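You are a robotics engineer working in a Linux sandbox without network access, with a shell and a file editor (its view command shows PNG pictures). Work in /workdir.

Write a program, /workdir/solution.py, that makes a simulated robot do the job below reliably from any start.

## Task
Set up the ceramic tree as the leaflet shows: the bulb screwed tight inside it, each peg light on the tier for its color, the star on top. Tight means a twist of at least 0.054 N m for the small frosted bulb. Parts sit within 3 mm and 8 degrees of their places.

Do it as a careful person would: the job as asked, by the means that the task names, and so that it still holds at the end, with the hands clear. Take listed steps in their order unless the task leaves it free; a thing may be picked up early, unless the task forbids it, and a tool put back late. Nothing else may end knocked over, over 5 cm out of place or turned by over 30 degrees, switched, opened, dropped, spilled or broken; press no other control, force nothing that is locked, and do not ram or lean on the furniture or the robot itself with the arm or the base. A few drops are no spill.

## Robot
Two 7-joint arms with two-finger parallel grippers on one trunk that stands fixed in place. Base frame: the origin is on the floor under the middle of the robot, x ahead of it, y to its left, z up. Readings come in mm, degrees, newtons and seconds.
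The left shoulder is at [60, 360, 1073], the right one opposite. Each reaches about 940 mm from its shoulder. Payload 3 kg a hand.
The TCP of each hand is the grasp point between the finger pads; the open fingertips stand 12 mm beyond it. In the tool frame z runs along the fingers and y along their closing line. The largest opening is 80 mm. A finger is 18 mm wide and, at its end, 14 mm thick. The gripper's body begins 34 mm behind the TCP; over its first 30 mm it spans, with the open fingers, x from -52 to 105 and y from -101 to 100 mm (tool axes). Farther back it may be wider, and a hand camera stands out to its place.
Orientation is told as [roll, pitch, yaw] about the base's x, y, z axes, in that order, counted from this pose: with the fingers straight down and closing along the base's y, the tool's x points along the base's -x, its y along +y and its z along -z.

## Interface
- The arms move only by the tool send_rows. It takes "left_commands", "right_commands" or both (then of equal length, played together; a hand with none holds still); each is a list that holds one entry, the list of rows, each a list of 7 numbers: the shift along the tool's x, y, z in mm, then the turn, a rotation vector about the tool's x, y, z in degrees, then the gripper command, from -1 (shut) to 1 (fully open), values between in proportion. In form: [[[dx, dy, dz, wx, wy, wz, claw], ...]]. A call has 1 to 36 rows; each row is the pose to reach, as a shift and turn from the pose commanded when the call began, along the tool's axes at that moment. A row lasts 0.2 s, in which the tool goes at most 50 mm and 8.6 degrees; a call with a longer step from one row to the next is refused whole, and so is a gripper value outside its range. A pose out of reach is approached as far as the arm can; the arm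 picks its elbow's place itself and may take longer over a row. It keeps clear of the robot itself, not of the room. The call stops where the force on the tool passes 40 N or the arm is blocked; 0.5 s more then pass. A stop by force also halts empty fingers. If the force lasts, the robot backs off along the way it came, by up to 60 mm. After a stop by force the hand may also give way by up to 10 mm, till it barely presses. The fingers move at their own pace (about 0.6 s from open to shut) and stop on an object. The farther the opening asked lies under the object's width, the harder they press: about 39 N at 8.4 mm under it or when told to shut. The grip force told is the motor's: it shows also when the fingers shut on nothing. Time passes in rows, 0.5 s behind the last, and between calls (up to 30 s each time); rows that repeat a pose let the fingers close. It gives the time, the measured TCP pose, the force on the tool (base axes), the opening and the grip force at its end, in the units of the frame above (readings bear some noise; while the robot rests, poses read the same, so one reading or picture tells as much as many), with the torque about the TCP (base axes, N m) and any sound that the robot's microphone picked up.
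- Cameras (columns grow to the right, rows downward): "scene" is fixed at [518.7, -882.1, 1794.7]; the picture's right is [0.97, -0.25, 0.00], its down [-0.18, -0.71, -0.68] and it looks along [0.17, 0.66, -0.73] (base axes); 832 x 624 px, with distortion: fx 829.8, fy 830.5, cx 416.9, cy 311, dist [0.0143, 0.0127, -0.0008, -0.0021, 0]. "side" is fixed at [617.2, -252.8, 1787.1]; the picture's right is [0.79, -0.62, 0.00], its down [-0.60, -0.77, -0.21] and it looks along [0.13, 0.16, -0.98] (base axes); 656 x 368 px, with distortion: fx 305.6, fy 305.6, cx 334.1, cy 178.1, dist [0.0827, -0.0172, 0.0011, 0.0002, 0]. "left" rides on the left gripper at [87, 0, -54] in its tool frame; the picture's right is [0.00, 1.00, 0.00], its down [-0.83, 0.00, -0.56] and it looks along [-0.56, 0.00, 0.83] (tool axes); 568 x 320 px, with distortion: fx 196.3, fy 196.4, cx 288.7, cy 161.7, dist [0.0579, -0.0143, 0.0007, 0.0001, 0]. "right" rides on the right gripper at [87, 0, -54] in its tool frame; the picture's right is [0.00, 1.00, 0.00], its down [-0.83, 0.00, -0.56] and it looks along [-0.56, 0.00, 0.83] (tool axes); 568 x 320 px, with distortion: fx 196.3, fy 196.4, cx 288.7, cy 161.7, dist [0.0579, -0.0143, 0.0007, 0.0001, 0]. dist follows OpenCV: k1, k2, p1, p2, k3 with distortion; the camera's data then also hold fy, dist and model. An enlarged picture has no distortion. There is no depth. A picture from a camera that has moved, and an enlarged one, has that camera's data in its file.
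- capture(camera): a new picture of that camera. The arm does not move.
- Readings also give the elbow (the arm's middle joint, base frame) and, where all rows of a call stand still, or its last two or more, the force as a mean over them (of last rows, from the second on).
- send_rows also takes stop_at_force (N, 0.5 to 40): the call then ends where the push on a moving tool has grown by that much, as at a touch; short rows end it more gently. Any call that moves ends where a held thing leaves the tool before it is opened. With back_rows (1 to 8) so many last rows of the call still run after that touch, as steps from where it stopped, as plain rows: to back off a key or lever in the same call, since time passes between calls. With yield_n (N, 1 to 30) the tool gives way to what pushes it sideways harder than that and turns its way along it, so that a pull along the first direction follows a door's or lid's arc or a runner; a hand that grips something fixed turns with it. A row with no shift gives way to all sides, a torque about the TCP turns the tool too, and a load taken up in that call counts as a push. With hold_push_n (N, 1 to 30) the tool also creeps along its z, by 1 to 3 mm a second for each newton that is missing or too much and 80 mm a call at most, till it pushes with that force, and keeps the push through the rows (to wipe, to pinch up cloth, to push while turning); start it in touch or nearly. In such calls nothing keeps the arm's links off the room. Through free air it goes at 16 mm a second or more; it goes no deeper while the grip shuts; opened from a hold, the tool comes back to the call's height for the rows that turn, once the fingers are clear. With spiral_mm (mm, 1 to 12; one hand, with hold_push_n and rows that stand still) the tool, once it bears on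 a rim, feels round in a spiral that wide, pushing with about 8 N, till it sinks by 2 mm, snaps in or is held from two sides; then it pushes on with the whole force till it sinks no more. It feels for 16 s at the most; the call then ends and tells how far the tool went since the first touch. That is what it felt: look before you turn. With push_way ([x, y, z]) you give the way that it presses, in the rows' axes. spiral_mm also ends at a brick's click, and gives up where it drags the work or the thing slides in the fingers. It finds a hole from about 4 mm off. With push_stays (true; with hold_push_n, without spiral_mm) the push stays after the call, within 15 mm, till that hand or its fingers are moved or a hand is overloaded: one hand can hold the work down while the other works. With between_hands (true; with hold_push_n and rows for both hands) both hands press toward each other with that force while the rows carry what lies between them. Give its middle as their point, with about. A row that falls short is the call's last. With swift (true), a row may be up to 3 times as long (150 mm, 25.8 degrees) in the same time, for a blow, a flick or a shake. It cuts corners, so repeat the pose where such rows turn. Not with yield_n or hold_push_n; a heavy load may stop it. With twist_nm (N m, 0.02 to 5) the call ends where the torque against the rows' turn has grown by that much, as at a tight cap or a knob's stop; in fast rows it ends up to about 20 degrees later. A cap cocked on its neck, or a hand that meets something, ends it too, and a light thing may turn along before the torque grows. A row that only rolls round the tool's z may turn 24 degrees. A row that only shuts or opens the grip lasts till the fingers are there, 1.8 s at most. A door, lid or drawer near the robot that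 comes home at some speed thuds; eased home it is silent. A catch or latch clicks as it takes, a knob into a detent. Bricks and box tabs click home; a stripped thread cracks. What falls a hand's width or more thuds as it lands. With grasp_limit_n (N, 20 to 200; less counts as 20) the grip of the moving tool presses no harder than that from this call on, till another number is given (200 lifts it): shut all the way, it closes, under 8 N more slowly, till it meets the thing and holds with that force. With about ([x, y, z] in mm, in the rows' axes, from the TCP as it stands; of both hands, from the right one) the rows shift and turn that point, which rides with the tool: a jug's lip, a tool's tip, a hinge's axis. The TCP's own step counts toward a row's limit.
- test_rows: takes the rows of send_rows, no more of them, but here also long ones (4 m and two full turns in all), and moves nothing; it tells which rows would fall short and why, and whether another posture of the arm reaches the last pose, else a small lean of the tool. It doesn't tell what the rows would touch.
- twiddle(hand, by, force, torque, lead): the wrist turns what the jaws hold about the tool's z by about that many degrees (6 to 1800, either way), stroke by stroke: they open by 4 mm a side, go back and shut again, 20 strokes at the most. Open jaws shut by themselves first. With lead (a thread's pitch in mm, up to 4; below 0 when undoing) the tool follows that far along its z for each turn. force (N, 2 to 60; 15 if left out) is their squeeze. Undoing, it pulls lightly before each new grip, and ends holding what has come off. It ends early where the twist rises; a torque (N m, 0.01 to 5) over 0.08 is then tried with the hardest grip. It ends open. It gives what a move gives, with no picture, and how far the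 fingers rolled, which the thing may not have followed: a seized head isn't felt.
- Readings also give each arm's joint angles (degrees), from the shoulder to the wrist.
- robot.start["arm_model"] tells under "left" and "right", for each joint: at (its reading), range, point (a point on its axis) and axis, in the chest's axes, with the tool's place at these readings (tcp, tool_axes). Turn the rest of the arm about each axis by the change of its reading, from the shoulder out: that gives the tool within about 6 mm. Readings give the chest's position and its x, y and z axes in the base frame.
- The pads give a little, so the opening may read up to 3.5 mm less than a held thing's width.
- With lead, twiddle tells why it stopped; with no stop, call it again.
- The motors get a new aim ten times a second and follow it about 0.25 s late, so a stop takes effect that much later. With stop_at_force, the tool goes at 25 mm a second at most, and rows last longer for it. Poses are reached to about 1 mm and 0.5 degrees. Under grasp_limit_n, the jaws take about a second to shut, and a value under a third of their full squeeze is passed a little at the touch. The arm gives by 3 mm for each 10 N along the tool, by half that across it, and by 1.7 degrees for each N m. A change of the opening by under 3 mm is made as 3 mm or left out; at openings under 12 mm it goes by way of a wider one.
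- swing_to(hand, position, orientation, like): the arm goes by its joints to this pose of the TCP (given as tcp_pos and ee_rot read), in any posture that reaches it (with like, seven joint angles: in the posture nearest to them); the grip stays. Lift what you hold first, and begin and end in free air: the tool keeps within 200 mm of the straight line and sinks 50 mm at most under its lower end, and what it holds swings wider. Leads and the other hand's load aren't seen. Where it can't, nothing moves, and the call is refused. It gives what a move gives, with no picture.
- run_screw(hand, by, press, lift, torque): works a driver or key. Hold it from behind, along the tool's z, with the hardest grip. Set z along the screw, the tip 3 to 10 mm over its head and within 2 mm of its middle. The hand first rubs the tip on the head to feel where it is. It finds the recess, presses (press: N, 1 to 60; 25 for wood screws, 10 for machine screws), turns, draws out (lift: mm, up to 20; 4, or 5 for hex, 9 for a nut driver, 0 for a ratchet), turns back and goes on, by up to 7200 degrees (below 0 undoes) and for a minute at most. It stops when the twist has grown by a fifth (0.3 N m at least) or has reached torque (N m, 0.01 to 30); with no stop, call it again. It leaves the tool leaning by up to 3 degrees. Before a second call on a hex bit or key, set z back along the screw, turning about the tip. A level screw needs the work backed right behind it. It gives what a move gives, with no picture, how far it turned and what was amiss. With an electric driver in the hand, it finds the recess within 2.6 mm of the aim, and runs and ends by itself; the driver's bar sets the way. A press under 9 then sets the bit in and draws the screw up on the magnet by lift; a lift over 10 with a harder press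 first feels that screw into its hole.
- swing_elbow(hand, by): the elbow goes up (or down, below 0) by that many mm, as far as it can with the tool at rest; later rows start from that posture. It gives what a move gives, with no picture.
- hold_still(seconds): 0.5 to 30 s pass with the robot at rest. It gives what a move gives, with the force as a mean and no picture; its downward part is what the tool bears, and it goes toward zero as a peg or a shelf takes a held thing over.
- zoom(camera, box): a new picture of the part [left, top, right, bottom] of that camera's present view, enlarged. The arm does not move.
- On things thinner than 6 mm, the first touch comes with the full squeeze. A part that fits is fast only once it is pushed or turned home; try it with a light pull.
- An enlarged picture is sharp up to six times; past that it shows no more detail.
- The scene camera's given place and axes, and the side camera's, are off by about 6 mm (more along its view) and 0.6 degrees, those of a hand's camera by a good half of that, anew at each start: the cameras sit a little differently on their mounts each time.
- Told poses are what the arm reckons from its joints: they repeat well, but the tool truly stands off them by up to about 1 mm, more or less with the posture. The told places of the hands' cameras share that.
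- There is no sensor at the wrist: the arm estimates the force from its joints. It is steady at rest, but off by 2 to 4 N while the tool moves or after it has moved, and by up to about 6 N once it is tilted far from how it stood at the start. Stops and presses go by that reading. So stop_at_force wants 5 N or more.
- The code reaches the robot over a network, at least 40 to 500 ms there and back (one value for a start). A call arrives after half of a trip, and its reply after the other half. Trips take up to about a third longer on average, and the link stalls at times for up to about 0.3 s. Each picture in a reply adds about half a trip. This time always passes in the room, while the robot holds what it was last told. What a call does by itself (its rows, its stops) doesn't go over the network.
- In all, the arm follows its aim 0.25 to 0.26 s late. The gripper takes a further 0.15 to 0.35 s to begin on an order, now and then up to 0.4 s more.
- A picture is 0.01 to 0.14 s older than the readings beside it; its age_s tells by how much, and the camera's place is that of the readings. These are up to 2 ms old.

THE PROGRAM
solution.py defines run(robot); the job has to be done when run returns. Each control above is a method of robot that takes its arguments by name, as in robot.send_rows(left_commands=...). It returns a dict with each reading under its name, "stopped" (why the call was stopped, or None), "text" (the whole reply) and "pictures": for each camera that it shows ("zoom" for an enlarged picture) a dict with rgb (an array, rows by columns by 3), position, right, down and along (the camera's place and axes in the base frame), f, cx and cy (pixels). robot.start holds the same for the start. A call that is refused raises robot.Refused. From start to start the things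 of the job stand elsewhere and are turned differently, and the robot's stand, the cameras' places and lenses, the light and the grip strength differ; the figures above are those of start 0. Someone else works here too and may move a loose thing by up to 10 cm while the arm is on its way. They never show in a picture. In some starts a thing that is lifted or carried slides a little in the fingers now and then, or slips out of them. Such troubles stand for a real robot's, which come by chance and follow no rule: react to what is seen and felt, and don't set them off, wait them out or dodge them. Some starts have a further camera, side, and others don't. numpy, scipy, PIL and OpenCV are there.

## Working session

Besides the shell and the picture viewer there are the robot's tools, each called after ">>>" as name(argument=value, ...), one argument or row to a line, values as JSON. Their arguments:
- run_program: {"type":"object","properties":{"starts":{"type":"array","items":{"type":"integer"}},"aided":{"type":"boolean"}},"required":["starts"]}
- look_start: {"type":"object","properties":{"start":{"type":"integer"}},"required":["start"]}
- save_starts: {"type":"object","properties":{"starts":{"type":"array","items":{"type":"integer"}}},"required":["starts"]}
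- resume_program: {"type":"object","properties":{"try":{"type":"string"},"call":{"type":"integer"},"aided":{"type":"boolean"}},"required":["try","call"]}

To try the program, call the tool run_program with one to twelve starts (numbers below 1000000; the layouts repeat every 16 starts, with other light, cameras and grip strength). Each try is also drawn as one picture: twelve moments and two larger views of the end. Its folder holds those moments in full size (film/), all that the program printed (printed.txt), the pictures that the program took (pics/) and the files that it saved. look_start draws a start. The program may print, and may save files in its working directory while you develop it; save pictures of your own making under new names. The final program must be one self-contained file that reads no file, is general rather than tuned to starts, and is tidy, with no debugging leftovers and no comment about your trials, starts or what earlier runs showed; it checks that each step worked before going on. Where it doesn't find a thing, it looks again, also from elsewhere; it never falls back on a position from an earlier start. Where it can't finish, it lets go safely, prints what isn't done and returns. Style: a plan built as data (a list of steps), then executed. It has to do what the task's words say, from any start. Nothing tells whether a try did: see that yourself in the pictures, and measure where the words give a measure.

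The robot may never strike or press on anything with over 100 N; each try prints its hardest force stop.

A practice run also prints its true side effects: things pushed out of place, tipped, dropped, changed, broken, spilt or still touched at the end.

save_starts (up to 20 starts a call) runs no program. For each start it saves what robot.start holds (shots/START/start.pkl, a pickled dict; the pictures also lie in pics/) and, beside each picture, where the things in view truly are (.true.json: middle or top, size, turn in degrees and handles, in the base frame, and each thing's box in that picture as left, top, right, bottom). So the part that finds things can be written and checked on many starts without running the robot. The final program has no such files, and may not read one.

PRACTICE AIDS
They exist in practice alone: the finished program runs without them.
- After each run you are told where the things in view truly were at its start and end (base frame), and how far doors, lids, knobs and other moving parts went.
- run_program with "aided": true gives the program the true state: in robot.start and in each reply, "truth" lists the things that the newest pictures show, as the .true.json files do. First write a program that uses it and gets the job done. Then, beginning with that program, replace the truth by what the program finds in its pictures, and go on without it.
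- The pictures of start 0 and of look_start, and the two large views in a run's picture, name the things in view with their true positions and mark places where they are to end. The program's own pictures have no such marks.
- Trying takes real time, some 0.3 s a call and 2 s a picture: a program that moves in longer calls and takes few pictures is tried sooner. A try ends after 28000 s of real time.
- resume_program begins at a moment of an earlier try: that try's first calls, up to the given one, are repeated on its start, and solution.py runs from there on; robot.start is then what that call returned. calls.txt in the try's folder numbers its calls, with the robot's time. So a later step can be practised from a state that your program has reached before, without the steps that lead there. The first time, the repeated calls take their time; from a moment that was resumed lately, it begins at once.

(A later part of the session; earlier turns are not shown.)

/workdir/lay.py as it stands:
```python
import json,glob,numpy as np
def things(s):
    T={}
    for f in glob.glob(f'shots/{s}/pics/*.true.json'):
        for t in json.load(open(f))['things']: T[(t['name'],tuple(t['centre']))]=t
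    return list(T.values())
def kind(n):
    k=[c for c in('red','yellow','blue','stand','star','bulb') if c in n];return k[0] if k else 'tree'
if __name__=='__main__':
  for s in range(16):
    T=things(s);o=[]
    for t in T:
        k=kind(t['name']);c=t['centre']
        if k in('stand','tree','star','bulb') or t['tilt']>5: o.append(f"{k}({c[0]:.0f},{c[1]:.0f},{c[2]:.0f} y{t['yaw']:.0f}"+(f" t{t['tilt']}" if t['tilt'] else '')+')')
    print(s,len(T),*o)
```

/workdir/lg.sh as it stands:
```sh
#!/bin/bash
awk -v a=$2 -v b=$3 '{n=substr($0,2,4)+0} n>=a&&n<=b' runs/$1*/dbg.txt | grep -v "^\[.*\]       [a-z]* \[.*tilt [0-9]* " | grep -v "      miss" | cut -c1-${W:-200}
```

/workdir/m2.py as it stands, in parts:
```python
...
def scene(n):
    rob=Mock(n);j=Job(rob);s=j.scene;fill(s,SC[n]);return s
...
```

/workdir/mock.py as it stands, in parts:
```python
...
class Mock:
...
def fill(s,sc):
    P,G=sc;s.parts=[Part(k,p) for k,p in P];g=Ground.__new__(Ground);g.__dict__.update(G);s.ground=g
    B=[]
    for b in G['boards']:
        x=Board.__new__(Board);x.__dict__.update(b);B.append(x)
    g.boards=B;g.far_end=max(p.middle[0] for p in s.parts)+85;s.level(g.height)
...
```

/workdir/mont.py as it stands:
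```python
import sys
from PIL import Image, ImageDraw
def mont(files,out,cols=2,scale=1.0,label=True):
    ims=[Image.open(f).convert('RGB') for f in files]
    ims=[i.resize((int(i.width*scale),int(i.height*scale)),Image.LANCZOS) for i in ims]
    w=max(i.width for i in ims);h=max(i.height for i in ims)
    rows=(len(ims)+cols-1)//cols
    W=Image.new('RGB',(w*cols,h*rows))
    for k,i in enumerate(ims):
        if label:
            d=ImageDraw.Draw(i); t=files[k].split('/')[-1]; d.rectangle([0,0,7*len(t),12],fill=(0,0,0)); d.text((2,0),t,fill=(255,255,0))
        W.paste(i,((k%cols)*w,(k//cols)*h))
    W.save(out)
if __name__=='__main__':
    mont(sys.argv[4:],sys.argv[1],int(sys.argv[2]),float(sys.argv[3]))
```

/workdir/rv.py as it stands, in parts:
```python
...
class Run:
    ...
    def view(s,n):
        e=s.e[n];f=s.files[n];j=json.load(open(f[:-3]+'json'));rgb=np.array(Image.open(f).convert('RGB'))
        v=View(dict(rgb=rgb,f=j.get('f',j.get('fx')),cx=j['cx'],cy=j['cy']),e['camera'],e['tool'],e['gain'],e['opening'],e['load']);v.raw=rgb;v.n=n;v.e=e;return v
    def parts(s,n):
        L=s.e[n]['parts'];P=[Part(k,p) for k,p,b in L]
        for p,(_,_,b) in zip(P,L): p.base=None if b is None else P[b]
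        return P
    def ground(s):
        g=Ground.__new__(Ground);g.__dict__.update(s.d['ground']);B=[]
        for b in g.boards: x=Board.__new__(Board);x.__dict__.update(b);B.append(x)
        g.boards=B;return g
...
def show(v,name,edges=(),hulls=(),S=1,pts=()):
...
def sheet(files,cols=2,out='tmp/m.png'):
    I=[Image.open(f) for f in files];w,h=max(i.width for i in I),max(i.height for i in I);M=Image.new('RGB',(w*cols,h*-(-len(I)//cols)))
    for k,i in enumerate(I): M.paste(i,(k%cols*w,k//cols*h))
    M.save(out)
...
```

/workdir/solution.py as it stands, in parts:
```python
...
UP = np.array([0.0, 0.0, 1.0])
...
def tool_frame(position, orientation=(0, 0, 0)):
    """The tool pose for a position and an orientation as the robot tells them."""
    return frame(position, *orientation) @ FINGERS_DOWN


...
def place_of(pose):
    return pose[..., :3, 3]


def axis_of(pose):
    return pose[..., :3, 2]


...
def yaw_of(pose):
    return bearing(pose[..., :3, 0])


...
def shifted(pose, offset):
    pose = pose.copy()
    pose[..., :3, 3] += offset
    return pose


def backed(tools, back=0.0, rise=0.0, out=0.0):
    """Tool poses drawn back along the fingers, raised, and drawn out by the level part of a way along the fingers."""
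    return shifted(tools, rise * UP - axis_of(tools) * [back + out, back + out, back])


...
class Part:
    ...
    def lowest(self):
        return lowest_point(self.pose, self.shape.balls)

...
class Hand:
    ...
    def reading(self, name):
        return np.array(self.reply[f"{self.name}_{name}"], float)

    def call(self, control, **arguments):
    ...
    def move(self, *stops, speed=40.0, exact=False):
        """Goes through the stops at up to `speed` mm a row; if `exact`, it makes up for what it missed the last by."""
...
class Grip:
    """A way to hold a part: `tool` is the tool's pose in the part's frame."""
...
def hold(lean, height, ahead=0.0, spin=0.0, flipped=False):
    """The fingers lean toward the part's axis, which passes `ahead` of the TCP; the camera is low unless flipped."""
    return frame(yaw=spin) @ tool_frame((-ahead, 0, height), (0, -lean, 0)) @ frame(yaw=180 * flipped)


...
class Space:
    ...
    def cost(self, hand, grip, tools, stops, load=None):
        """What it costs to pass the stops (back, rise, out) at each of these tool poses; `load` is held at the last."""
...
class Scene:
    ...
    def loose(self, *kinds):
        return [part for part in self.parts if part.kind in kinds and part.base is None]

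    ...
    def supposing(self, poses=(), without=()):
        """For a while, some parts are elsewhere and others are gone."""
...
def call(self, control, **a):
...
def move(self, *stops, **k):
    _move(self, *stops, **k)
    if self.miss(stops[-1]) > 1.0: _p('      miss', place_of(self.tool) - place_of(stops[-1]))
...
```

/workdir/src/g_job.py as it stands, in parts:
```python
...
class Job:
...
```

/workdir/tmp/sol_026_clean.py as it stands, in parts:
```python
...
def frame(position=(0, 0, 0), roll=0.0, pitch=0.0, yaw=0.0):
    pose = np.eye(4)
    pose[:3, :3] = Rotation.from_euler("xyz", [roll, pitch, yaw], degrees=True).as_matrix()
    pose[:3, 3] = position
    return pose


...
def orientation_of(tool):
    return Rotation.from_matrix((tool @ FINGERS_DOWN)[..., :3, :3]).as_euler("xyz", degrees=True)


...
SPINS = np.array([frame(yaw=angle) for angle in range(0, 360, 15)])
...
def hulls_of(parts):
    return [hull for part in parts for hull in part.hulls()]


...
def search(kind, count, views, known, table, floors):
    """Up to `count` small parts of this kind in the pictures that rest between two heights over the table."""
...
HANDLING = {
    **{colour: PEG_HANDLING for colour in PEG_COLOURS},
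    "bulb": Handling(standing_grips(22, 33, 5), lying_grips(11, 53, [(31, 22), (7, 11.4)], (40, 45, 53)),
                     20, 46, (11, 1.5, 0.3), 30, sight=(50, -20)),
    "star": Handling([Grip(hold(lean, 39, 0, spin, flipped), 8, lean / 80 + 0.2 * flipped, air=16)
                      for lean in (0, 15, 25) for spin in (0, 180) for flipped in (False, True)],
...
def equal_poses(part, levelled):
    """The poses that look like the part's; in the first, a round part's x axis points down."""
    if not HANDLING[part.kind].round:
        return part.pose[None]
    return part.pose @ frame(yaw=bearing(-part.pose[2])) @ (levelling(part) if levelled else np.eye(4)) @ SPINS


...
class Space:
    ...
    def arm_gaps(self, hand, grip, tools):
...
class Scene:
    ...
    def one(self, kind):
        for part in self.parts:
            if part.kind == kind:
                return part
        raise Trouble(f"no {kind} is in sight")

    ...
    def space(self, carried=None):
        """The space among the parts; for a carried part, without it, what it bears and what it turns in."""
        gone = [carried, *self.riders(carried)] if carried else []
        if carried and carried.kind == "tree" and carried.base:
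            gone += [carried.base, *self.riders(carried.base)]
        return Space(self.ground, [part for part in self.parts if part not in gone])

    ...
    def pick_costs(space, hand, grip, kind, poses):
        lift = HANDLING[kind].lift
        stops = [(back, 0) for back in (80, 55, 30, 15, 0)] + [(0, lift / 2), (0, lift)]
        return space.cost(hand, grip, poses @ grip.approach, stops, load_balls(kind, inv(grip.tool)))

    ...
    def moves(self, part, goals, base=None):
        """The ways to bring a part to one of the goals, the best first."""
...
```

```bash
cd /workdir && sed -n 160,266p src/c_search.py; cat mock.py | head -70
```

```text
def search_stand(views, foot_heights):
    """The stand, found by its ring of red dots; None if the pictures don't show it."""
    cell, size, border = 2.5, np.array([400, 560]), 24
    corner = np.r_[np.mean([view.eye for view in views], axis=0)[:2] + [200, 0] - cell * size / 2, 0]
    specks = [cv2.morphologyEx(view.contrast("red"), cv2.MORPH_TOPHAT, np.ones((9, 9), np.uint8)) for view in views]
    specks = [cv2.GaussianBlur(cv2.dilate(np.clip(image / 0.2 - 0.4, 0, 1), None), (0, 0), 1) for image in specks]
    square = np.float32([[0, 0], [1, 0], [1, 1], [0, 1]]) * 60 + size / 2
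    options = []
    for height in foot_heights:
        points = corner + np.c_[square * cell, np.full(4, height + STAND_DOTS[0, 2])]
        plan = sum(cv2.warpPerspective(image, cv2.getPerspectiveTransform(
            np.float32(view.project(points)), np.float32(square)), tuple(size)) for view, image in zip(views, specks))
        plan = np.sqrt(plan.T.clip(max=3))
        for yaw in np.arange(0, 30, 2.5):
            starts = np.round(carry(frame(yaw=yaw), STAND_DOTS)[:, :2] / cell).astype(int) + border
            score = sum(plan[x:x + size[0] - 2 * border, y:y + size[1] - 2 * border] for x, y in starts)
            best = np.add(np.unravel_index(np.argmax(score), score.shape), border)
            options.append((score.max() / len(STAND_DOTS), frame(corner + [*best * cell, height], yaw=yaw)))
    score, pose = max(options, key=lambda option: option[0])
    stand = Part("stand", pose)
    stand.pose, _ = fit_resting(views, stand, (), pose[2, 3], 3, 2.5)
    return stand if score > 1 else None


class Board:
    """A flat wooden board with a raised block on it."""

    def __init__(self, pose, half, block_shift, block_half):
        self.pose, self.half = pose, half
        self.filling = np.vstack([slab(half, BOARD_LOW), slab(block_half, BOARD_HIGH) + [block_shift, 0, 0, 0]])

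    def balls(self):
        return balls_at(carry(self.pose, self.filling[:, :3]), self.filling[:, 3])


def slab(half, top):
    """Balls that fill a slab."""
    def grid(inset, step):
        spans = [np.linspace(inset - side, side - inset, int(2 * side / step) + 2) for side in half]
        return np.array([(x, y, top - inset) for x in spans[0] for y in spans[1]])

    edge = grid(2, 3.0)
    edge = edge[np.any(np.abs(edge[:, :2]) > half - 2.1, axis=1)]
    return np.vstack([balls_at(edge, 2.6), balls_at(grid(8, 8.0), 8.5)])


class Ground:
    """The table top and the wooden boards on it, from what the pictures show between the parts."""
    CELL = 2.0

    def __init__(self, views, parts, height):
        self.height = height
        middles = np.array([part.middle for part in parts])
        self.far_end = middles[:, 0].max() + 85
        self.corner = middles[:, :2].min(0) - 220
        counts = ((middles[:, :2].max(0) + 220 - self.corner) / self.CELL).astype(int)
        self.top = self.outline(self.share(views, parts, "table", counts, 0) > 0.6)
        self.boards = [self.board(pose, half, parts) for pose, half in self.rectangles(views, parts)]

    def share(self, views, parts, colour, counts, rise):
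        """For each cell, the share of the pictures with a free view of it that show it in this colour."""
        cells = self.corner + self.CELL * np.stack(np.mgrid[:counts[0], :counts[1]], axis=-1)
        points, evidence = np.dstack([cells, np.full(counts, self.height + rise)]), Evidence(views, parts)
        votes = np.array([view.sample(np.where(evidence.covered(view), np.nan, view.mask(colour)), view.project(points))
                          for view in views])
        return np.nansum(votes, axis=0) / np.maximum(np.isfinite(votes).sum(0), 1)

    def outline(self, bare):
        """For each cell, how far it lies inside the table's edge."""
        labels, _ = ndimage.label(ndimage.binary_opening(bare, iterations=4))
        largest = labels == np.argmax(np.bincount(labels[labels > 0]))
        top = cv2.fillConvexPoly(np.zeros(bare.shape, np.uint8), cv2.convexHull(cv2.findNonZero(np.uint8(largest))), 1)
        return ndimage.distance_transform_edt(np.pad(top, 1))[1:-1, 1:-1] * self.CELL

    def rectangles(self, views, parts):
        """Yields the pose and the half size of each large patch of wood on the table."""
        wood = self.share(views, parts, "wood", self.top.shape, BOARD_LOW) > 0.7
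        labels, count = ndimage.label(ndimage.binary_opening(wood, iterations=2) & (self.top > 3))
        for label in range(1, count + 1):
            cells = self.corner + self.CELL * np.argwhere(labels == label)
            if len(cells) * self.CELL ** 2 > 12000:
                middle, size, turn = cv2.minAreaRect(cells.astype(np.float32))
                yield frame([*middle, 0], yaw=turn + 90 * (size[0] < size[1])), np.sort(size)[::-1] / 2 + 1

    @staticmethod
    def board(pose, half, parts):
        """The tree's board, with the star's block at one end, or else the pegs' board."""
        stars = [carry(inv(pose), part.middle) for part in parts if part.kind == "star"]
        if stars and np.all(np.abs(stars[0][:2]) < half):
            return Board(pose, half, np.sign(stars[0][0]) * (half[0] - 31), np.array([21, 83]))
        return Board(pose, half, 0, half - 13)

    def follow_boards(self, views, parts):
        """Notes where the boards are now, as far as the pictures show them whole."""
        for (pose, half), board in itertools.product(self.rectangles(views, parts), self.boards):
            if np.abs(half - board.half).max() < 5 and norm(place_of(pose) - place_of(board.pose)) < 130:
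                turn = wrapped(yaw_of(pose) - yaw_of(board.pose), 180)
                board.pose = frame(place_of(pose), yaw=yaw_of(board.pose) + turn)

    def balls(self):
        return np.vstack([np.zeros((1, 4))] + [board.balls() for board in self.boards]) + [0, 0, self.height, 0]

    def inside(self, points):
        """How far the points lie inside the table's edge."""
        cells = (np.atleast_2d(points)[:, :2] - self.corner) / self.CELL
        return ndimage.map_coordinates(self.top, cells.T, order=1)
import sys,time,pickle,glob,json
SRC=''.join(open(f).read() for f in sorted(glob.glob('src/*.py')))
exec(SRC)
import lay
np.set_printoptions(precision=1,suppress=True,linewidth=170)
class Mock:
    class Refused(Exception): pass
    def __init__(s,n):
        s.start=pickle.load(open(f'shots/{n}/start.pkl','rb'));s.r={k:v for k,v in s.start.items() if k!='pictures'};s.r['stopped']=None;s.calls=0;s.rows=0
    def send_rows(s,left_commands=None,right_commands=None,**k):
        h='left' if left_commands else 'right';R=np.array((left_commands or right_commands)[0]);assert len(R)<=36
        d=np.diff(np.vstack([np.zeros(7),R]),axis=0);rot=Rotation.from_rotvec(np.vstack([np.zeros(3),R[:,3:6]]),degrees=True)
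        assert norm(d[:,:3],axis=1).max()<=50 and np.degrees((rot[:-1].inv()*rot[1:]).magnitude()).max()<=8.6,d
        T=tool_frame(s.r[h+'_tcp_pos'],s.r[h+'_ee_rot']);M=frame(R[-1,:3]);M[:3,:3]=rot[-1].as_matrix();T=T@M
        s.r=dict(s.r);s.r[h+'_tcp_pos']=place_of(T);s.r[h+'_ee_rot']=orientation_of(T);hand=[x for x in s.job.hands if x.name==h][0]
        s.r[h+'_width']=max((R[-1,6]+1)*40,hand.grip.width);s.r[h+'_contact_force']=[0,0,0];s.r[h+'_ft_torque']=[0,0,.2*(R[-1,6]<-.9)];s.calls+=1;s.rows+=len(R);return s.r
    def test_rows(s,**k): return {}
    def twiddle(s,by,**k): return {**s.r,'fingers rolled':by}
def true_parts(n):
    out=[]
    for t in lay.things(n):
        k=lay.kind(t['name']);c=np.array(t['centre'],float);H={'stand':24,'tree':98.5,'star':29.5,'bulb':26.5}.get(k,19.5)
        if t['tilt']<5: p=frame([*c[:2],t['foot_top_z'][0]],yaw=t['yaw'])
        else: p=frame(c,pitch=t['tilt'],yaw=AXES.get((n,k),0))@frame(-H*UP)
        out.append(Part(k,p))
    return out
def fill(s,sc):
    P,G=sc;s.parts=[Part(k,p) for k,p in P];g=Ground.__new__(Ground);g.__dict__.update(G);s.ground=g
    B=[]
    for b in G['boards']:
        x=Board.__new__(Board);x.__dict__.update(b);B.append(x)
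    g.boards=B;g.far_end=max(p.middle[0] for p in s.parts)+85;s.level(g.height)
if __name__=='__main__':
  SC=pickle.load(open('tmp/scenes.pkl','rb'))
  for n in map(int,sys.argv[1].split(',')):
    rob=Mock(n);t0=time.time();LOG=[]
    oi=Job.__init__
    def init(s,r): oi(s,r);rob.job=s
    Job.__init__=init
    Hand.zoom=lambda s,box:None;Hand.calibrate=lambda s:True
    def identify(s,views):
        if s.scene.parts: return True
        fill(s.scene,SC[n]);return True
    Job.identify=identify;Job.locate=lambda *a,**k:None;Job.check_load=lambda *a:None
    Job.sits_well=lambda *a:True;Job.bulb_excess=lambda s:(s.look_round(s.scene.one('bulb')),0)[1];Job.height_over=lambda *a:0
    class V: eye=np.zeros(3)
    Hand.zoom=lambda s,box:V
    op=Job.pick
    def pick(s,m):
        T=m.take;G=m.goal@m.grip.tool
        LOG.append(f"{m.hand.name[0].upper()}{m.part.kind[:4]}{'>' if m.base else '~'}{m.cost:.1f}")
        if len(sys.argv)>2: print(f'  {time.time()-t0:5.1f}',m.hand.name,m.part.kind,'seat' if m.base else 'PARK',place_of(T),orientation_of(T),'->',place_of(G),orientation_of(G),'%.2f'%m.cost,m.grip.skew)
        return op(s,m)
    Job.pick=pick
    run(rob);Job.pick=op;Job.__init__=oi
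    j=rob.job;print(n,'OK' if j.mounted('star') else 'FAIL','site',j.site,'t%.0f'%(time.time()-t0),'calls',rob.calls,'rows',rob.rows,*LOG)
```

```bash
cd /workdir && python3 - <<'E'
import sys
sys.argv=['x']
from rv import *
R=Run('030_start3017');N=[n for n in R.e if 66<n<150];print(N)
F=[show(R.view(n),f'v{n}',S=.7) for n in N if n in (72,74,124,126) or 110<n<122][:8]
R2=[n for n in R.e if 560<n<580];print(R2)
F+=[show(R.view(n),f'v{n}',S=.7,hulls=hulls_of([p for p in R.parts(n) if p.kind=='red'])) for n in R2[-4:]]
sheet(F,4)
E
W=150 ./lg.sh 030_start3017 70 76;  W=150 ./lg.sh 030_start3017 122 128
```

```text
[67, 72, 74, 81, 83, 85, 88, 90, 92, 95, 97, 99, 102, 104, 106, 109, 111, 115, 117, 119, 121, 124, 126, 134, 136, 138, 141, 143, 145, 148]
[563, 565, 567, 571, 573, 575, 577, 579]
[  70  143.9] MOVE right red park lying [ 759.9 -195.   762.8] [ 0.   0.  34.6] -> [ 762.7 -470.   762.3] [ 0.   2.5 75. ] cost 7.40 skew 45 w 11.6
[  71  148.3]      send_rows r [ 760.9 -195.5  842.9] [ 0.1  0.  34.2] w 39.5 F [0.2 0.9 0.3] Tz -0.07 J [  9  46   6  84  -5  50 -18] E [ 340 -309 12
[  72  148.3]   fit locate red [72] q 0.97 moved [1.1 0.9 0. ] turn [ 0.   0.  -0.2] ERR [ 0.3  0.6 -1.1] tilt 87.5/87
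[  73  150.2]      send_rows r [ 761.3 -194.8  788.3] [ 0.1  0.  34.2] w 39.5 F [0.2 1.6 0.9] Tz 0.15 J [  9  52   5  82  -6  46 -18] E [ 355 -305 120
[  74  150.2]   fit locate red [72, 74] q 0.93 moved [-0.  -0.1  0. ] turn [-0. -0.  0.] ERR [ 0.2  0.6 -1.1] tilt 87.5/87
[  75  155.4]      send_rows r [ 761.6 -194.2  763.3] [ 0.1  0.  34.2] w 39.5 F [0.1 0.9 2.6] Tz 0.07 J [  9  55   5  81  -6  44 -18] E [ 361 -303 118
[  76  157.8]   WORLD red peg light [ 746. -202.  769.] -> [ 694. -224.  756.] tcp dist 74
[  76  157.8]   WORLD red peg light [ 759. -204.  756.] -> [ 715. -193.  756.] tcp dist 47
[  76  157.8]      send_rows r [ 761.6 -194.2  763.4] [ 0.1  0.  34.2] w 0.0 F [0.  0.8 2.4] Tz 0.08 J [  9  55   5  81  -6  44 -18] E [ 361 -303 1187
[  76  157.8] TROUBLE run:2240 | bring_stand:2087 | free:2097 | <genexpr>:2097 | park:2022 | transfer:2000 | pick:1889 the fingers missed the red part
[ 122  252.8] MOVE right red park lying [ 684.6 -219.7  764.2] [ 0.   0.  89.6] -> [ 604.5 -452.1  763.8] [ 0.  -6.4 60. ] cost 7.25 skew 60 w 11.6
[ 123  261.7]      send_rows r [ 685.  -220.4  843.8] [-0.2  0.  89.7] w 46.1 F [0.4 1.9 2.5] Tz -0.05 J [ -6  35  20 106 -18  41 -66] E [ 307 -359 12
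[ 124  261.7]   fit locate red [124] q 0.86 moved [ 0.2 -0.1  0. ] turn [0.  0.  0.6] ERR [-1.  -0.6  0.3] tilt 96.4/95
[ 125  263.6]      send_rows r [ 684.4 -219.9  789. ] [ 0.   0.  90.3] w 46.1 F [-1.6 -0.4 -0.1] Tz 0.05 J [ -5  42  18 105 -20  37 -65] E [ 329 -356 
[ 126  263.6]   fit locate red [124, 126] q 0.59 moved [-0.2 -0.1  0. ] turn [ 0.  -0.   0.1] ERR [-1.2 -0.7  0.3] tilt 96.4/95
[ 126  263.6]   fit locate red [124, 126] q 0.82 moved [ 0.1  1.  -1.7] turn [0.  0.3 0. ] ERR [-0.9  0.4 -1.5] tilt 96.1/95
[ 127  269.0]      send_rows r [ 684.9 -219.2  762.7] [ 0.5  0.  90.2] w 46.1 F [-0.6 -0.5  0.1] Tz 0.07 J [ -4  45  17 103 -21  35 -64] E [ 340 -355 
[ 128  271.2]   WORLD red peg light [ 694. -224.  756.] -> [ 690. -228.  756.] tcp dist 12
[ 128  271.2]      send_rows r [ 684.9 -219.   762.8] [ 0.4  0.  90.3] w 27.2 F [-0.4 -0.6  0.1] Tz 0.1 J [ -4  45  17 103 -21  35 -65] E [ 340 -355 1
[ 128  271.2] TROUBLE run:2240 | bring_stand:2087 | free:2097 | <genexpr>:2097 | park:2022 | transfer:2000 | pick:1889 the fingers missed the red part
```

View /workdir/tmp/m.png

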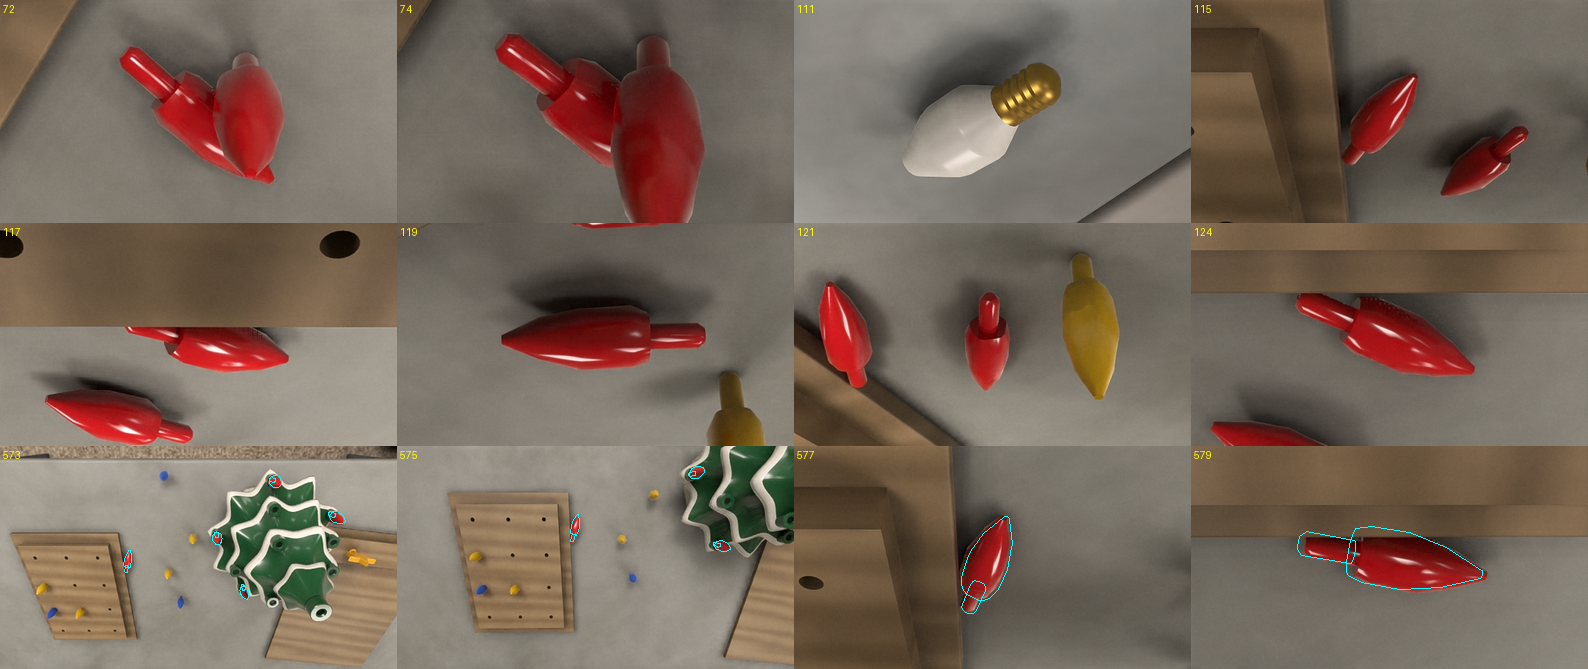

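```bash
cd /workdir && cat > t72.py <<'E'
from mock import *
def load(run,n=None):
    d=pickle.load(open(f'runs/{run}/dbg.pkl','rb'));e=d['views'][-1] if n is None else [v for v in d['views'] if v['n']==n][0]
    rob=Mock(0);j=Job(rob);rob.job=j
    fill(j.scene,([(k,p) for k,p,b in e['parts']],d['ground']));j.scene.ground.far_end=d['ground']['far_end']
    for p,(k,pose,b) in zip(j.scene.parts,e['parts']): p.pose=pose;p.base=None if b is None else j.scene.parts[b]
    for h in j.hands: h.tool=h.aim=h.home
    return j
if __name__=='__main__':
    j=load('030_start3020');s=j.scene;st=s.one('stand');print(st.pose[:3,3],s.ground.far_end,[h.shoulder for h in j.hands])
    sp=s.space(st)
    for g in HANDLING['stand'].standing:
        for h in j.hands:
            P=equal_poses(st,False);T=P@g.tool
            strain=h.strain(T);k=np.argmin(strain)
            if np.isfinite(strain[k]): print(h.name,orientation_of(T[k]),'strain %.2f'%strain[k],'gap',sp.arm_gaps(h,g,T[np.isfinite(strain)]),'cost',s.pick_costs(sp,h,g,'stand',P).min())
    print(s.moves(st,frame((770,80,750))@SPINS)[:2])
    print([ (p.kind,p.middle) for p in s.parts if p.kind in ('tree','star')])
E
python3 t72.py; W=170 ./lg.sh 030_start3020 52 58
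```

```text
[886.9  70.3 750.1] 913.4210420968676 [array([  59.9,  359.9, 1072.9]), array([  59.9, -360.1, 1072.9])]
left [  0.  -30.  -23.7] strain 1.32 gap [-11.    3.9  12. ] cost inf
left [  0.   30.  171.3] strain 1.90 gap [ 3.9 11. ] cost inf
left [  0.  -38.  -23.7] strain 0.48 gap [-34.4 -19.3  -5.1  12.   12. ] cost inf
left [  0.   38.  171.3] strain 0.97 gap [-5.1 12.  12. ] cost inf
left [  0.  -46.  -38.7] strain 0.40 gap [-30.9 -21.1 -11.2   4.8   4.8   4.8] cost inf
left [   0.    46.  -173.7] strain 0.74 gap [-11.2   8.2  12.   12. ] cost inf
[]
[('tree', array([752.1, 291.7, 839.4])), ('star', array([619.5, 296.8, 800.5]))]
[  52   93.8] IDENTIFY True 16 table 750.1087762527137 3s
[  52   93.8]       boards [(array([741. , 299.4]), 160, array([144.3, 109.6])), (array([ 747.7, -170.2]), 180, array([110.,  85.]))]
[  53  101.0]      send_rows r [ 489.7 -450.2 1103.2] [0.  0.1 0. ] w 49.9 F [0.9 0.  0.1] Tz -0.1 J [ -6 -20  -5 135  -2  65 -10] E [  27 -363 1398]   
[  54  104.4]      send_rows l [578.7 445.5 836.4] [ -0.1 -20.2 -59.7] w 33.9 F [ 0.8 -0.7  0.3] Tz 0.39 J [  -1   20   -9  132   49   30 -113] E [ 244  378 1343]   
[  56  109.0]      send_rows l [569.  408.6 836.6] [ -0.2 -19.9  29.9] w 33.9 F [ 2.5 -2.7 -0.2] Tz 0.31 J [ 45  26 -39 141  53   4 -11] E [ 236  258 1329]   
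[  57  109.0]   fit locate bulb [55, 57] q 0.92 moved [-1.1  0.   0.2] turn [-0.4  0.1  0.3] ERR [-0.3  0.5  0.3] tilt 90.2/90
[  57  109.0] TROUBLE run:2240 | bring_stand:2090 the stand can't be moved
[  58  111.1]      send_rows l [569.  408.6 836.6] [ -0.2 -19.9  29.9] w 33.9 F [ 2.6 -2.8 -0.1] Tz 0.34 J [ 45  26 -39 141  53   4 -11] E [ 236  258 1329]   
```

```bash
cd /workdir && python3 - <<'E'
import glob,re,numpy as np
for f in sorted(glob.glob('runs/0*_*/dbg.txt')):
    last=''
    for l in open(f):
        if 'MOVE' in l: last=' '.join(l.split('MOVE')[1].split()[:4])
        m=re.search(r'WORLD (.*?) \[(.*?)\] -> \[(.*?)\] tcp dist (\d+)',l)
        if m:
            a,b=(np.array(x.split(),float) for x in m.groups()[1:3]);d=np.linalg.norm(a-b)
            if 35<d<125 and abs(a[2]-b[2])<3 and a[2]<800 or (35<d<125 and 'tree' in m[1] and abs(a[2]-b[2])<3):
                r=lambda p:min(np.hypot(p[0]-60,abs(p[1])-360),9e9)
                print(f[5:18],int(f[14:].split('/')[0])%16,l[:6],m[1][-12:],a[:2],b[:2],'d %.0f reach %.0f->%.0f'%(d,r(a),r(b)),'tcp',m[4],'|',last)
E
```

```text
018_start1600 0 [ 385  frosted bulb [684.  78.] [647.  77.] d 37 reach 685->652 tcp 33 | left bulb park up
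018_start1600 0 [ 482  frosted bulb [626.  71.] [692.  95.] d 70 reach 636->685 tcp 49 | left bulb park up
018_start1600 0 [ 684  frosted bulb [657.  77.] [654.  30.] d 47 reach 661->680 tcp 34 | right bulb park up
018_start1600 0 [ 752  frosted bulb [650.  16.] [685.  23.] d 36 reach 683->710 tcp 34 | left bulb park up
018_start1607 7 [  33  frosted bulb [707.  73.] [644.  76.] d 63 reach 708->649 tcp 71 | left bulb park lying
018_start1612 12 [ 307  ceramic tree [767.  71.] [781. 104.] d 36 reach 764->765 tcp 68 | left red seat up
020_start1707 11 [  62  frosted bulb [643. -16.] [666.  52.] d 72 reach 677->680 tcp 124 | left bulb seat lying
024_start2036 4 [ 304  ed peg light [ 660. -401.] [ 677. -449.] d 51 reach 601->623 tcp 54 | right red seat lying
030_start3017 9 [  76  ed peg light [ 759. -204.] [ 715. -193.] d 45 reach 716->676 tcp 47 | right red park lying
030_start3020 12 [  32  e tree stand [829.  50.] [886.  80.] d 64 reach 829->872 tcp 86 | left stand park up
030_start3024 0 [  37  ue peg light [ 573. -105.] [606. -64.] d 53 reach 573->621 tcp 104 | 
```

```bash
cd /workdir && cat > t73.py <<'E'
from t72 import *
j=load('030_start3017');s=j.scene
p=s.loose('red')[0];print(p.middle,axis_of(p.pose),p.lowest(),[ (place_of(b.pose),yaw_of(b.pose),b.half) for b in s.ground.boards])
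E
python3 t73.py; sed -n 572,602p runs/030_start3017/calls.txt | tr '\n' ';'; W=130 ./lg.sh 030_start3017 574 580
cat > exp_head.py <<'E'

import pickle
np.set_printoptions(precision=1, suppress=True, linewidth=200)
def setup(robot, run):
    first = pickle.load(open('/workdir/shots/0/start.pkl', 'rb'))
    class R:
        start = {**first, **{k: v for k, v in robot.start.items() if k != 'pictures'}}
        def __getattr__(s, k): return getattr(robot, k)
    j = Job(R())
    for h in j.hands: h.gain = np.ones(3) / 128
    return j
def truth(h, name, near):
    r = h.call('capture', camera=h.name)
    T = [t for t in r['truth'] if name in t['name']]
    t = min(T, key=lambda t: norm(np.array(t['centre']) - near)) if T else None
    print('   tcp', place_of(h.tool), 'F', h.reading('contact_force'), 'w', h.width, t and (t['centre'], t['tilt'], t['yaw']))
    return t
E
cat > exp.py <<'E'
def run(robot):
    j = setup(robot, ''); h = j.hands[1]; c = np.array([690, -228, 756.])
    h.opening = 3
    h.move(shifted(h.tool, 90 * UP))
    top = tool_frame(c + [0, 0, 5.9 + 12], (0, 0, 10))
    h.move(shifted(top, 90 * UP)); truth(h, 'red', c)
    h.move(shifted(top, 4 * UP), speed=10, exact=True); truth(h, 'red', c)
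    h.move(shifted(top, 1 * UP), speed=2); truth(h, 'red', c)
    h.move(shifted(top, -1.5 * UP), speed=1); truth(h, 'red', c)
    for d in (8, 16, 24, 32):
        h.move(shifted(top, (0, d, -1.5)), speed=2); truth(h, 'red', c)
    h.move(shifted(h.tool, 30 * UP), speed=3); truth(h, 'red', c)
E
cat src/*.py exp_head.py exp.py > solution.py
```

```text
[ 691.4 -228.8  755.5] [-1.   0.3 -0.1] 749.4151854014606 [(array([780.8, 162.7,   0. ]), np.float64(173.36748504638672), array([145.7, 110.2])), (array([ 750.2, -319.6,    0. ]), np.float64(180.0), array([110.,  86.]))]
572 1274.2 s send_rows;573 1274.3 s zoom;574 1276.5 s send_rows;575 1276.7 s zoom;576 1283.2 s send_rows;577 1283.3 s zoom;578 1288.0 s send_rows;579 1288.1 s zoom;580 1307.9 s send_rows;581 1309.7 s send_rows;582 1314.1 s send_rows;583 1315.9 s swing_to;584 1318.1 s send_rows;585 1318.2 s zoom;586 1320.9 s send_rows;587 1321.0 s zoom;588 1323.2 s send_rows;589 1323.3 s zoom;590 1326.8 s send_rows;591 1329.0 s send_rows;592 1329.1 s zoom;593 1331.8 s send_rows;594 1331.9 s zoom;595 1334.1 s send_rows;596 1334.2 s zoom;597 1340.5 s send_rows;598 1340.5 s zoom;599 1345.2 s send_rows;600 1345.3 s zoom;601 1349.8 s send_rows;602 1351.6 s swing_to;[ 574 1276.5]      send_rows r [ 729.7 -200.1 1079.3] [ 0.3 12.  -0.1] w 23.9 F [-1.3  0.4 -0.7] Tz 0.04 J [ 7 36  9 64 -2 92 15] 
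[ 575 1276.5] IDENTIFY True 16 table 749.4151854014606 4s
[ 575 1276.5]       boards [(array([780.4, 162.2]), 173, array([145.7, 110.2])), (array([ 750.2, -319.6]), 180, array([110.,  86.]
[ 576 1283.2]      send_rows r [ 663.  -228.4  831.1] [ -0.1 -19.8   0.3] w 23.9 F [-0.5 -0.1  3. ] Tz 0.01 J [ 14  29  -3 125 -18
[ 578 1288.0]      send_rows r [ 690.5 -228.8  834.9] [ 0.1 -0.2 90. ] w 23.9 F [-0.1  0.9  1. ] Tz 0.22 J [-16  40  30 104 -28  4
[ 579 1288.0]   fit locate red [577, 579] q 0.67 moved [-1.7 -0.4  1.2] turn [0.1 0.7 0.8] ERR [-1.1 -0.8  0.7] tilt 95.3/95
[ 579 1288.0] TROUBLE run:2240 | <lambda>:2218 | mount:2123 | clear:2106 the red part can't be picked up
[ 580 1307.9]      send_rows r [ 690.6 -228.8  835. ] [ 0.1 -0.2 90. ] w 23.9 F [0.4 1.  0.8] Tz 0.23 J [-16  40  30 104 -28  43 -
```

>>> resume_program(
  try="030_start3017",
  call=403,
  aided=true,
)

```text
start 3017: the program ran to its end; ended at 872 s after 19 calls; force stops 0; side effects: none; picture: runs/031_start3017/film.png
truly, at the start (base frame, mm): white tree stand middle [865.0, -87.0, 774.0], turned -93.0 degrees; green ceramic tree middle [781.0, 162.0, 857.0], turned 84.0 degrees; red peg light middle [746.0, -202.0, 769.0], turned -140.0 degrees; red peg light middle [759.0, -204.0, 756.0], turned -13.0 degrees; red peg light middle [623.0, -375.0, 769.0], turned 60.0 degrees; red peg light middle [725.0, -320.0, 780.0], turned 180.0 degrees; red peg light middle [610.0, -201.0, 769.0], turned 60.0 degrees; yellow peg light middle [682.0, -54.0, 769.0], turned 110.0 degrees; yellow peg light middle [775.0, -320.0, 780.0], turned 180.0 degrees; yellow peg light middle [644.0, -118.0, 769.0], turned -42.0 degrees; yellow peg light middle [725.0, -370.0, 780.0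], turned -180.0 degrees; blue peg light middle [760.0, -20.0, 769.0], turned 69.0 degrees; blue peg light middle [558.0, -156.0, 769.0], turned -35.0 degrees; blue peg light middle [775.0, -370.0, 780.0], turned -180.0 degrees; gold tree star middle [664.0, 131.0, 791.0], turned -97.0 degrees; small frosted bulb middle [684.0, 347.0, 761.0], turned -108.0 degrees
truly, at the end (base frame, mm): white tree stand middle [633.0, -8.0, 774.0], turned -119.0 degrees; green ceramic tree middle [635.0, -9.0, 882.0], turned 64.0 degrees; red peg light middle [687.0, -211.0, 756.0], turned -109.0 degrees; red peg light middle [598.0, 61.0, 830.0], turned -157.0 degrees; red peg light middle [557.0, -22.0, 830.0], turned 94.0 degrees; red peg light middle [704.0, -42.0, 830.0], turned -145.0 degrees; red peg light middle [623.0, -85.0, 830.0], turned 73.0 degrees; yellow peg light middle [703.0, -159.0, 769.0], turned 161.0 degrees; yellow peg light middle [775.0, -320.0, 780.0], turned -180.0 degrees; yellow peg light middle [644.0, -118.0, 769.0], turned -42.0 degrees; yellow peg light middle [725.0, -370.0, 780.0], turned -180.0 degrees; blue peg light middle [761.0, -141.0, 769.0], turned 114.0 degrees; blue peg light middle [558.0, -156.0, 769.0], turned -35.0 degrees; blue peg light middle [775.0, -370.0, 780.0], turned -180.0 degrees; gold tree star middle [664.0, 131.0, 791.0], turned -97.0 degrees; small frosted bulb middle [633.0, -8.0, 811.0], turned 125.0 degrees
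   tcp [ 690.6 -226.7  862.9] F [ 0.9 -0.4  1. ] w 3.4 ([690.0, -228.0, 756.0], 95, -80.0)
   tcp [ 690.6 -227.1  778. ] F [1.4 0.6 2.3] w 3.4 ([690.0, -228.0, 756.0], 95, -80.0)
   tcp [ 690.6 -227.2  774.4] F [0.5 0.3 2.2] w 3.4 ([690.0, -228.0, 756.0], 95, -80.0)
   tcp [ 691.3 -226.8  774. ] F [0.3 0.7 5.8] w 3.4 ([690.0, -228.0, 756.0], 93, -90.0)
   tcp [ 692.2 -219.2  774.2] F [ 2.4 -0.1  5.5] w 3.6 ([690.0, -224.0, 756.0], 93, -101.0)
   tcp [ 691.9 -211.7  774. ] F [2.4 0.2 6. ] w 3.6 ([689.0, -220.0, 756.0], 90, -104.0)
   tcp [ 691.3 -203.4  773.8] F [1.1 0.1 6. ] w 3.6 ([688.0, -216.0, 756.0], 92, -104.0)
   tcp [ 691.3 -194.5  774.1] F [1.7 1.4 5.5] w 3.5 ([687.0, -211.0, 756.0], 96, -116.0)
   tcp [ 692.5 -193.5  803.6] F [-0.3  1.3  1.2] w 3.4 ([687.0, -211.0, 756.0], 93, -109.0)
```

```bash
cd /workdir && cat > t73.py <<'E'
from t72 import *
j=load('030_start3020');s=j.scene;st=s.one('stand');s.ground.far_end=1100
def press(a):
    r=np.radians(a);return hold(a,42.5+9*np.sin(r)+2*np.cos(r),35-9*np.cos(r)+2*np.sin(r),flipped=True)
for without in ([],[p for p in s.parts if p is not st]):
  with s.supposing(without=without):
    sp=s.space(st)
    for x in (887,910,930,950,970):
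      row=[]
      for g in HANDLING['stand'].standing[-4:]+[Grip(press(a),0,air=3) for a in (40,46,52,58,64)]+[Grip(press(a)@frame(yaw=180),0,air=3) for a in (46,52)]:
        P=frame((x,70,750))@SPINS;row.append(min(sp.cost(h,g,P@g.tool,[(0,0),(80,0),(0,12)]).min() for h in j.hands))
      print(x,'%.0f'%np.hypot(x-60,290),np.array(row))
print(place_of(press(50)))
E
python3 t73.py
cat > exp.py <<'E'
def run(robot):
    j = setup(robot, ''); h = j.hands[0]; c = np.array([887, 70, 750.])
    j.hands[1].move(j.hands[1].home)
    h.opening = 3
    r = np.radians(50)
    tool = frame(c, yaw=-15) @ hold(50, 42.5+9*np.sin(r)+2*np.cos(r), 35-9*np.cos(r)+2*np.sin(r))
    way = frame(yaw=-15)[:3, 0]
    h.move(backed(tool, 0, 260, 200))
    h.move(backed(tool, 0, 200, 40))
    h.move(backed(tool, 0, 30, 0), speed=15); truth(h, 'stand', c)
    for z in (4, 0, -2, -3.5):
        h.move(backed(tool, 0, z), speed=3); truth(h, 'stand', c)
    for d in (10, 20, 40):
        h.move(shifted(tool, -d * way - 3.5 * UP), speed=3); truth(h, 'stand', c)
    h.move(shifted(h.tool, 30 * UP), speed=3); truth(h, 'stand', c)
E
cat src/*.py exp_head.py exp.py > solution.py
```

```text
887 876 [0.6 0.9 0.8 0.8 0.4 0.2 0.4 0.5 inf 0.5 inf]
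910 898 [inf inf inf inf 0.7 0.6 0.6 0.7 inf 0.7 inf]
930 917 [inf inf inf inf 2.  1.4 1.1 1.2 inf 1.4 inf]
950 936 [inf inf inf inf inf inf inf inf inf inf inf]
970 955 [inf inf inf inf inf inf inf inf inf inf inf]
887 876 [0.5 0.9 0.8 0.8 0.4 0.2 0.4 0.5 inf 0.5 inf]
910 898 [inf inf 2.3 2.4 0.7 0.6 0.6 0.7 inf 0.6 inf]
930 917 [inf inf inf inf 1.7 1.2 1.1 1.2 inf 1.  inf]
950 936 [inf inf inf inf inf inf inf inf inf inf inf]
970 955 [inf inf inf inf inf inf inf inf inf inf inf]
[-30.7   0.   50.7]
```

```bash
cd /workdir; ls; wc -l src/*.py; cat mk.sh; cat ed.py
```

```text
base.py
bench.py
d2.py
dbg.py
dump.py
ed.py
exp.py
exp_head.py
g1.py
g2.py
g3.py
g4.py
g5.py
g6.py
ik.py
lay.py
lg.sh
m2.py
m3.py
m4.py
mc.py
mc2.py
mc3.py
mc4.py
mc5.py
mc6.py
mk.sh
mkscenes.py
mock.py
mont.py
off.py
p1.py
p2.py
p3.py
p4.py
p5.py
p6.py
pics
pv.py
runs
rv.py
shots
solution.py
src
src_018
src_020b
src_023
src_024
st.py
start0
syn.py
syp.py
t1.py
t10.py
t11.py
t12.py
t13.py
t2.py
t20.py
t21.py
t22.py
t23.py
t24.py
t25.py
t26.py
t27.py
t28.py
t29.py
t3.py
t30.py
t31.py
t32.py
t33.py
t34.py
t35.py
t36.py
t37.py
t4.py
t40.py
t41.py
t42.py
t43.py
t44.py
t45.py
t46.py
t47.py
t48.py
t49.py
t5.py
t50.py
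t51.py
t52.py
t53.py
t54.py
t55.py
t56.py
t57.py
t58.py
t59.py
t6.py
t60.py
t61.py
t62.py
t63.py
t64.py
t65.py
t66.py
t67.py
t68.py
t69.py
t7.py
t70.py
t71.py
t72.py
t73.py
t8.py
t9.py
tmp
tr.sh
uv.py
v0.py
x1.py
x2.py
   290 src/a_geometry.py
   317 src/b_vision.py
   266 src/c_search.py
   215 src/d_arms.py
   220 src/e_plan.py
   362 src/f_scene.py
   581 src/g_job.py
  2251 total
#!/bin/bash
cd /workdir; if [ "$1" = clean ]; then cat src/*.py > solution.py; else cat src/*.py dbg.py > solution.py; fi; wc -l solution.py
def sub(f,a,b):
    f='src/'+[x for x in __import__('os').listdir('src') if x.startswith(f)][0]
    s=open(f).read();assert s.count(a)==1,(f,s.count(a),a);open(f,'w').write(s.replace(a,b))
def cut(f,a,b,new):
    f='src/'+[x for x in __import__('os').listdir('src') if x.startswith(f)][0]
    s=open(f).read();assert s.count(a)==1,(f,s.count(a),a);i=s.index(a);j=s.index(b,i+1) if b else len(s);open(f,'w').write(s[:i]+new+s[j:])
```

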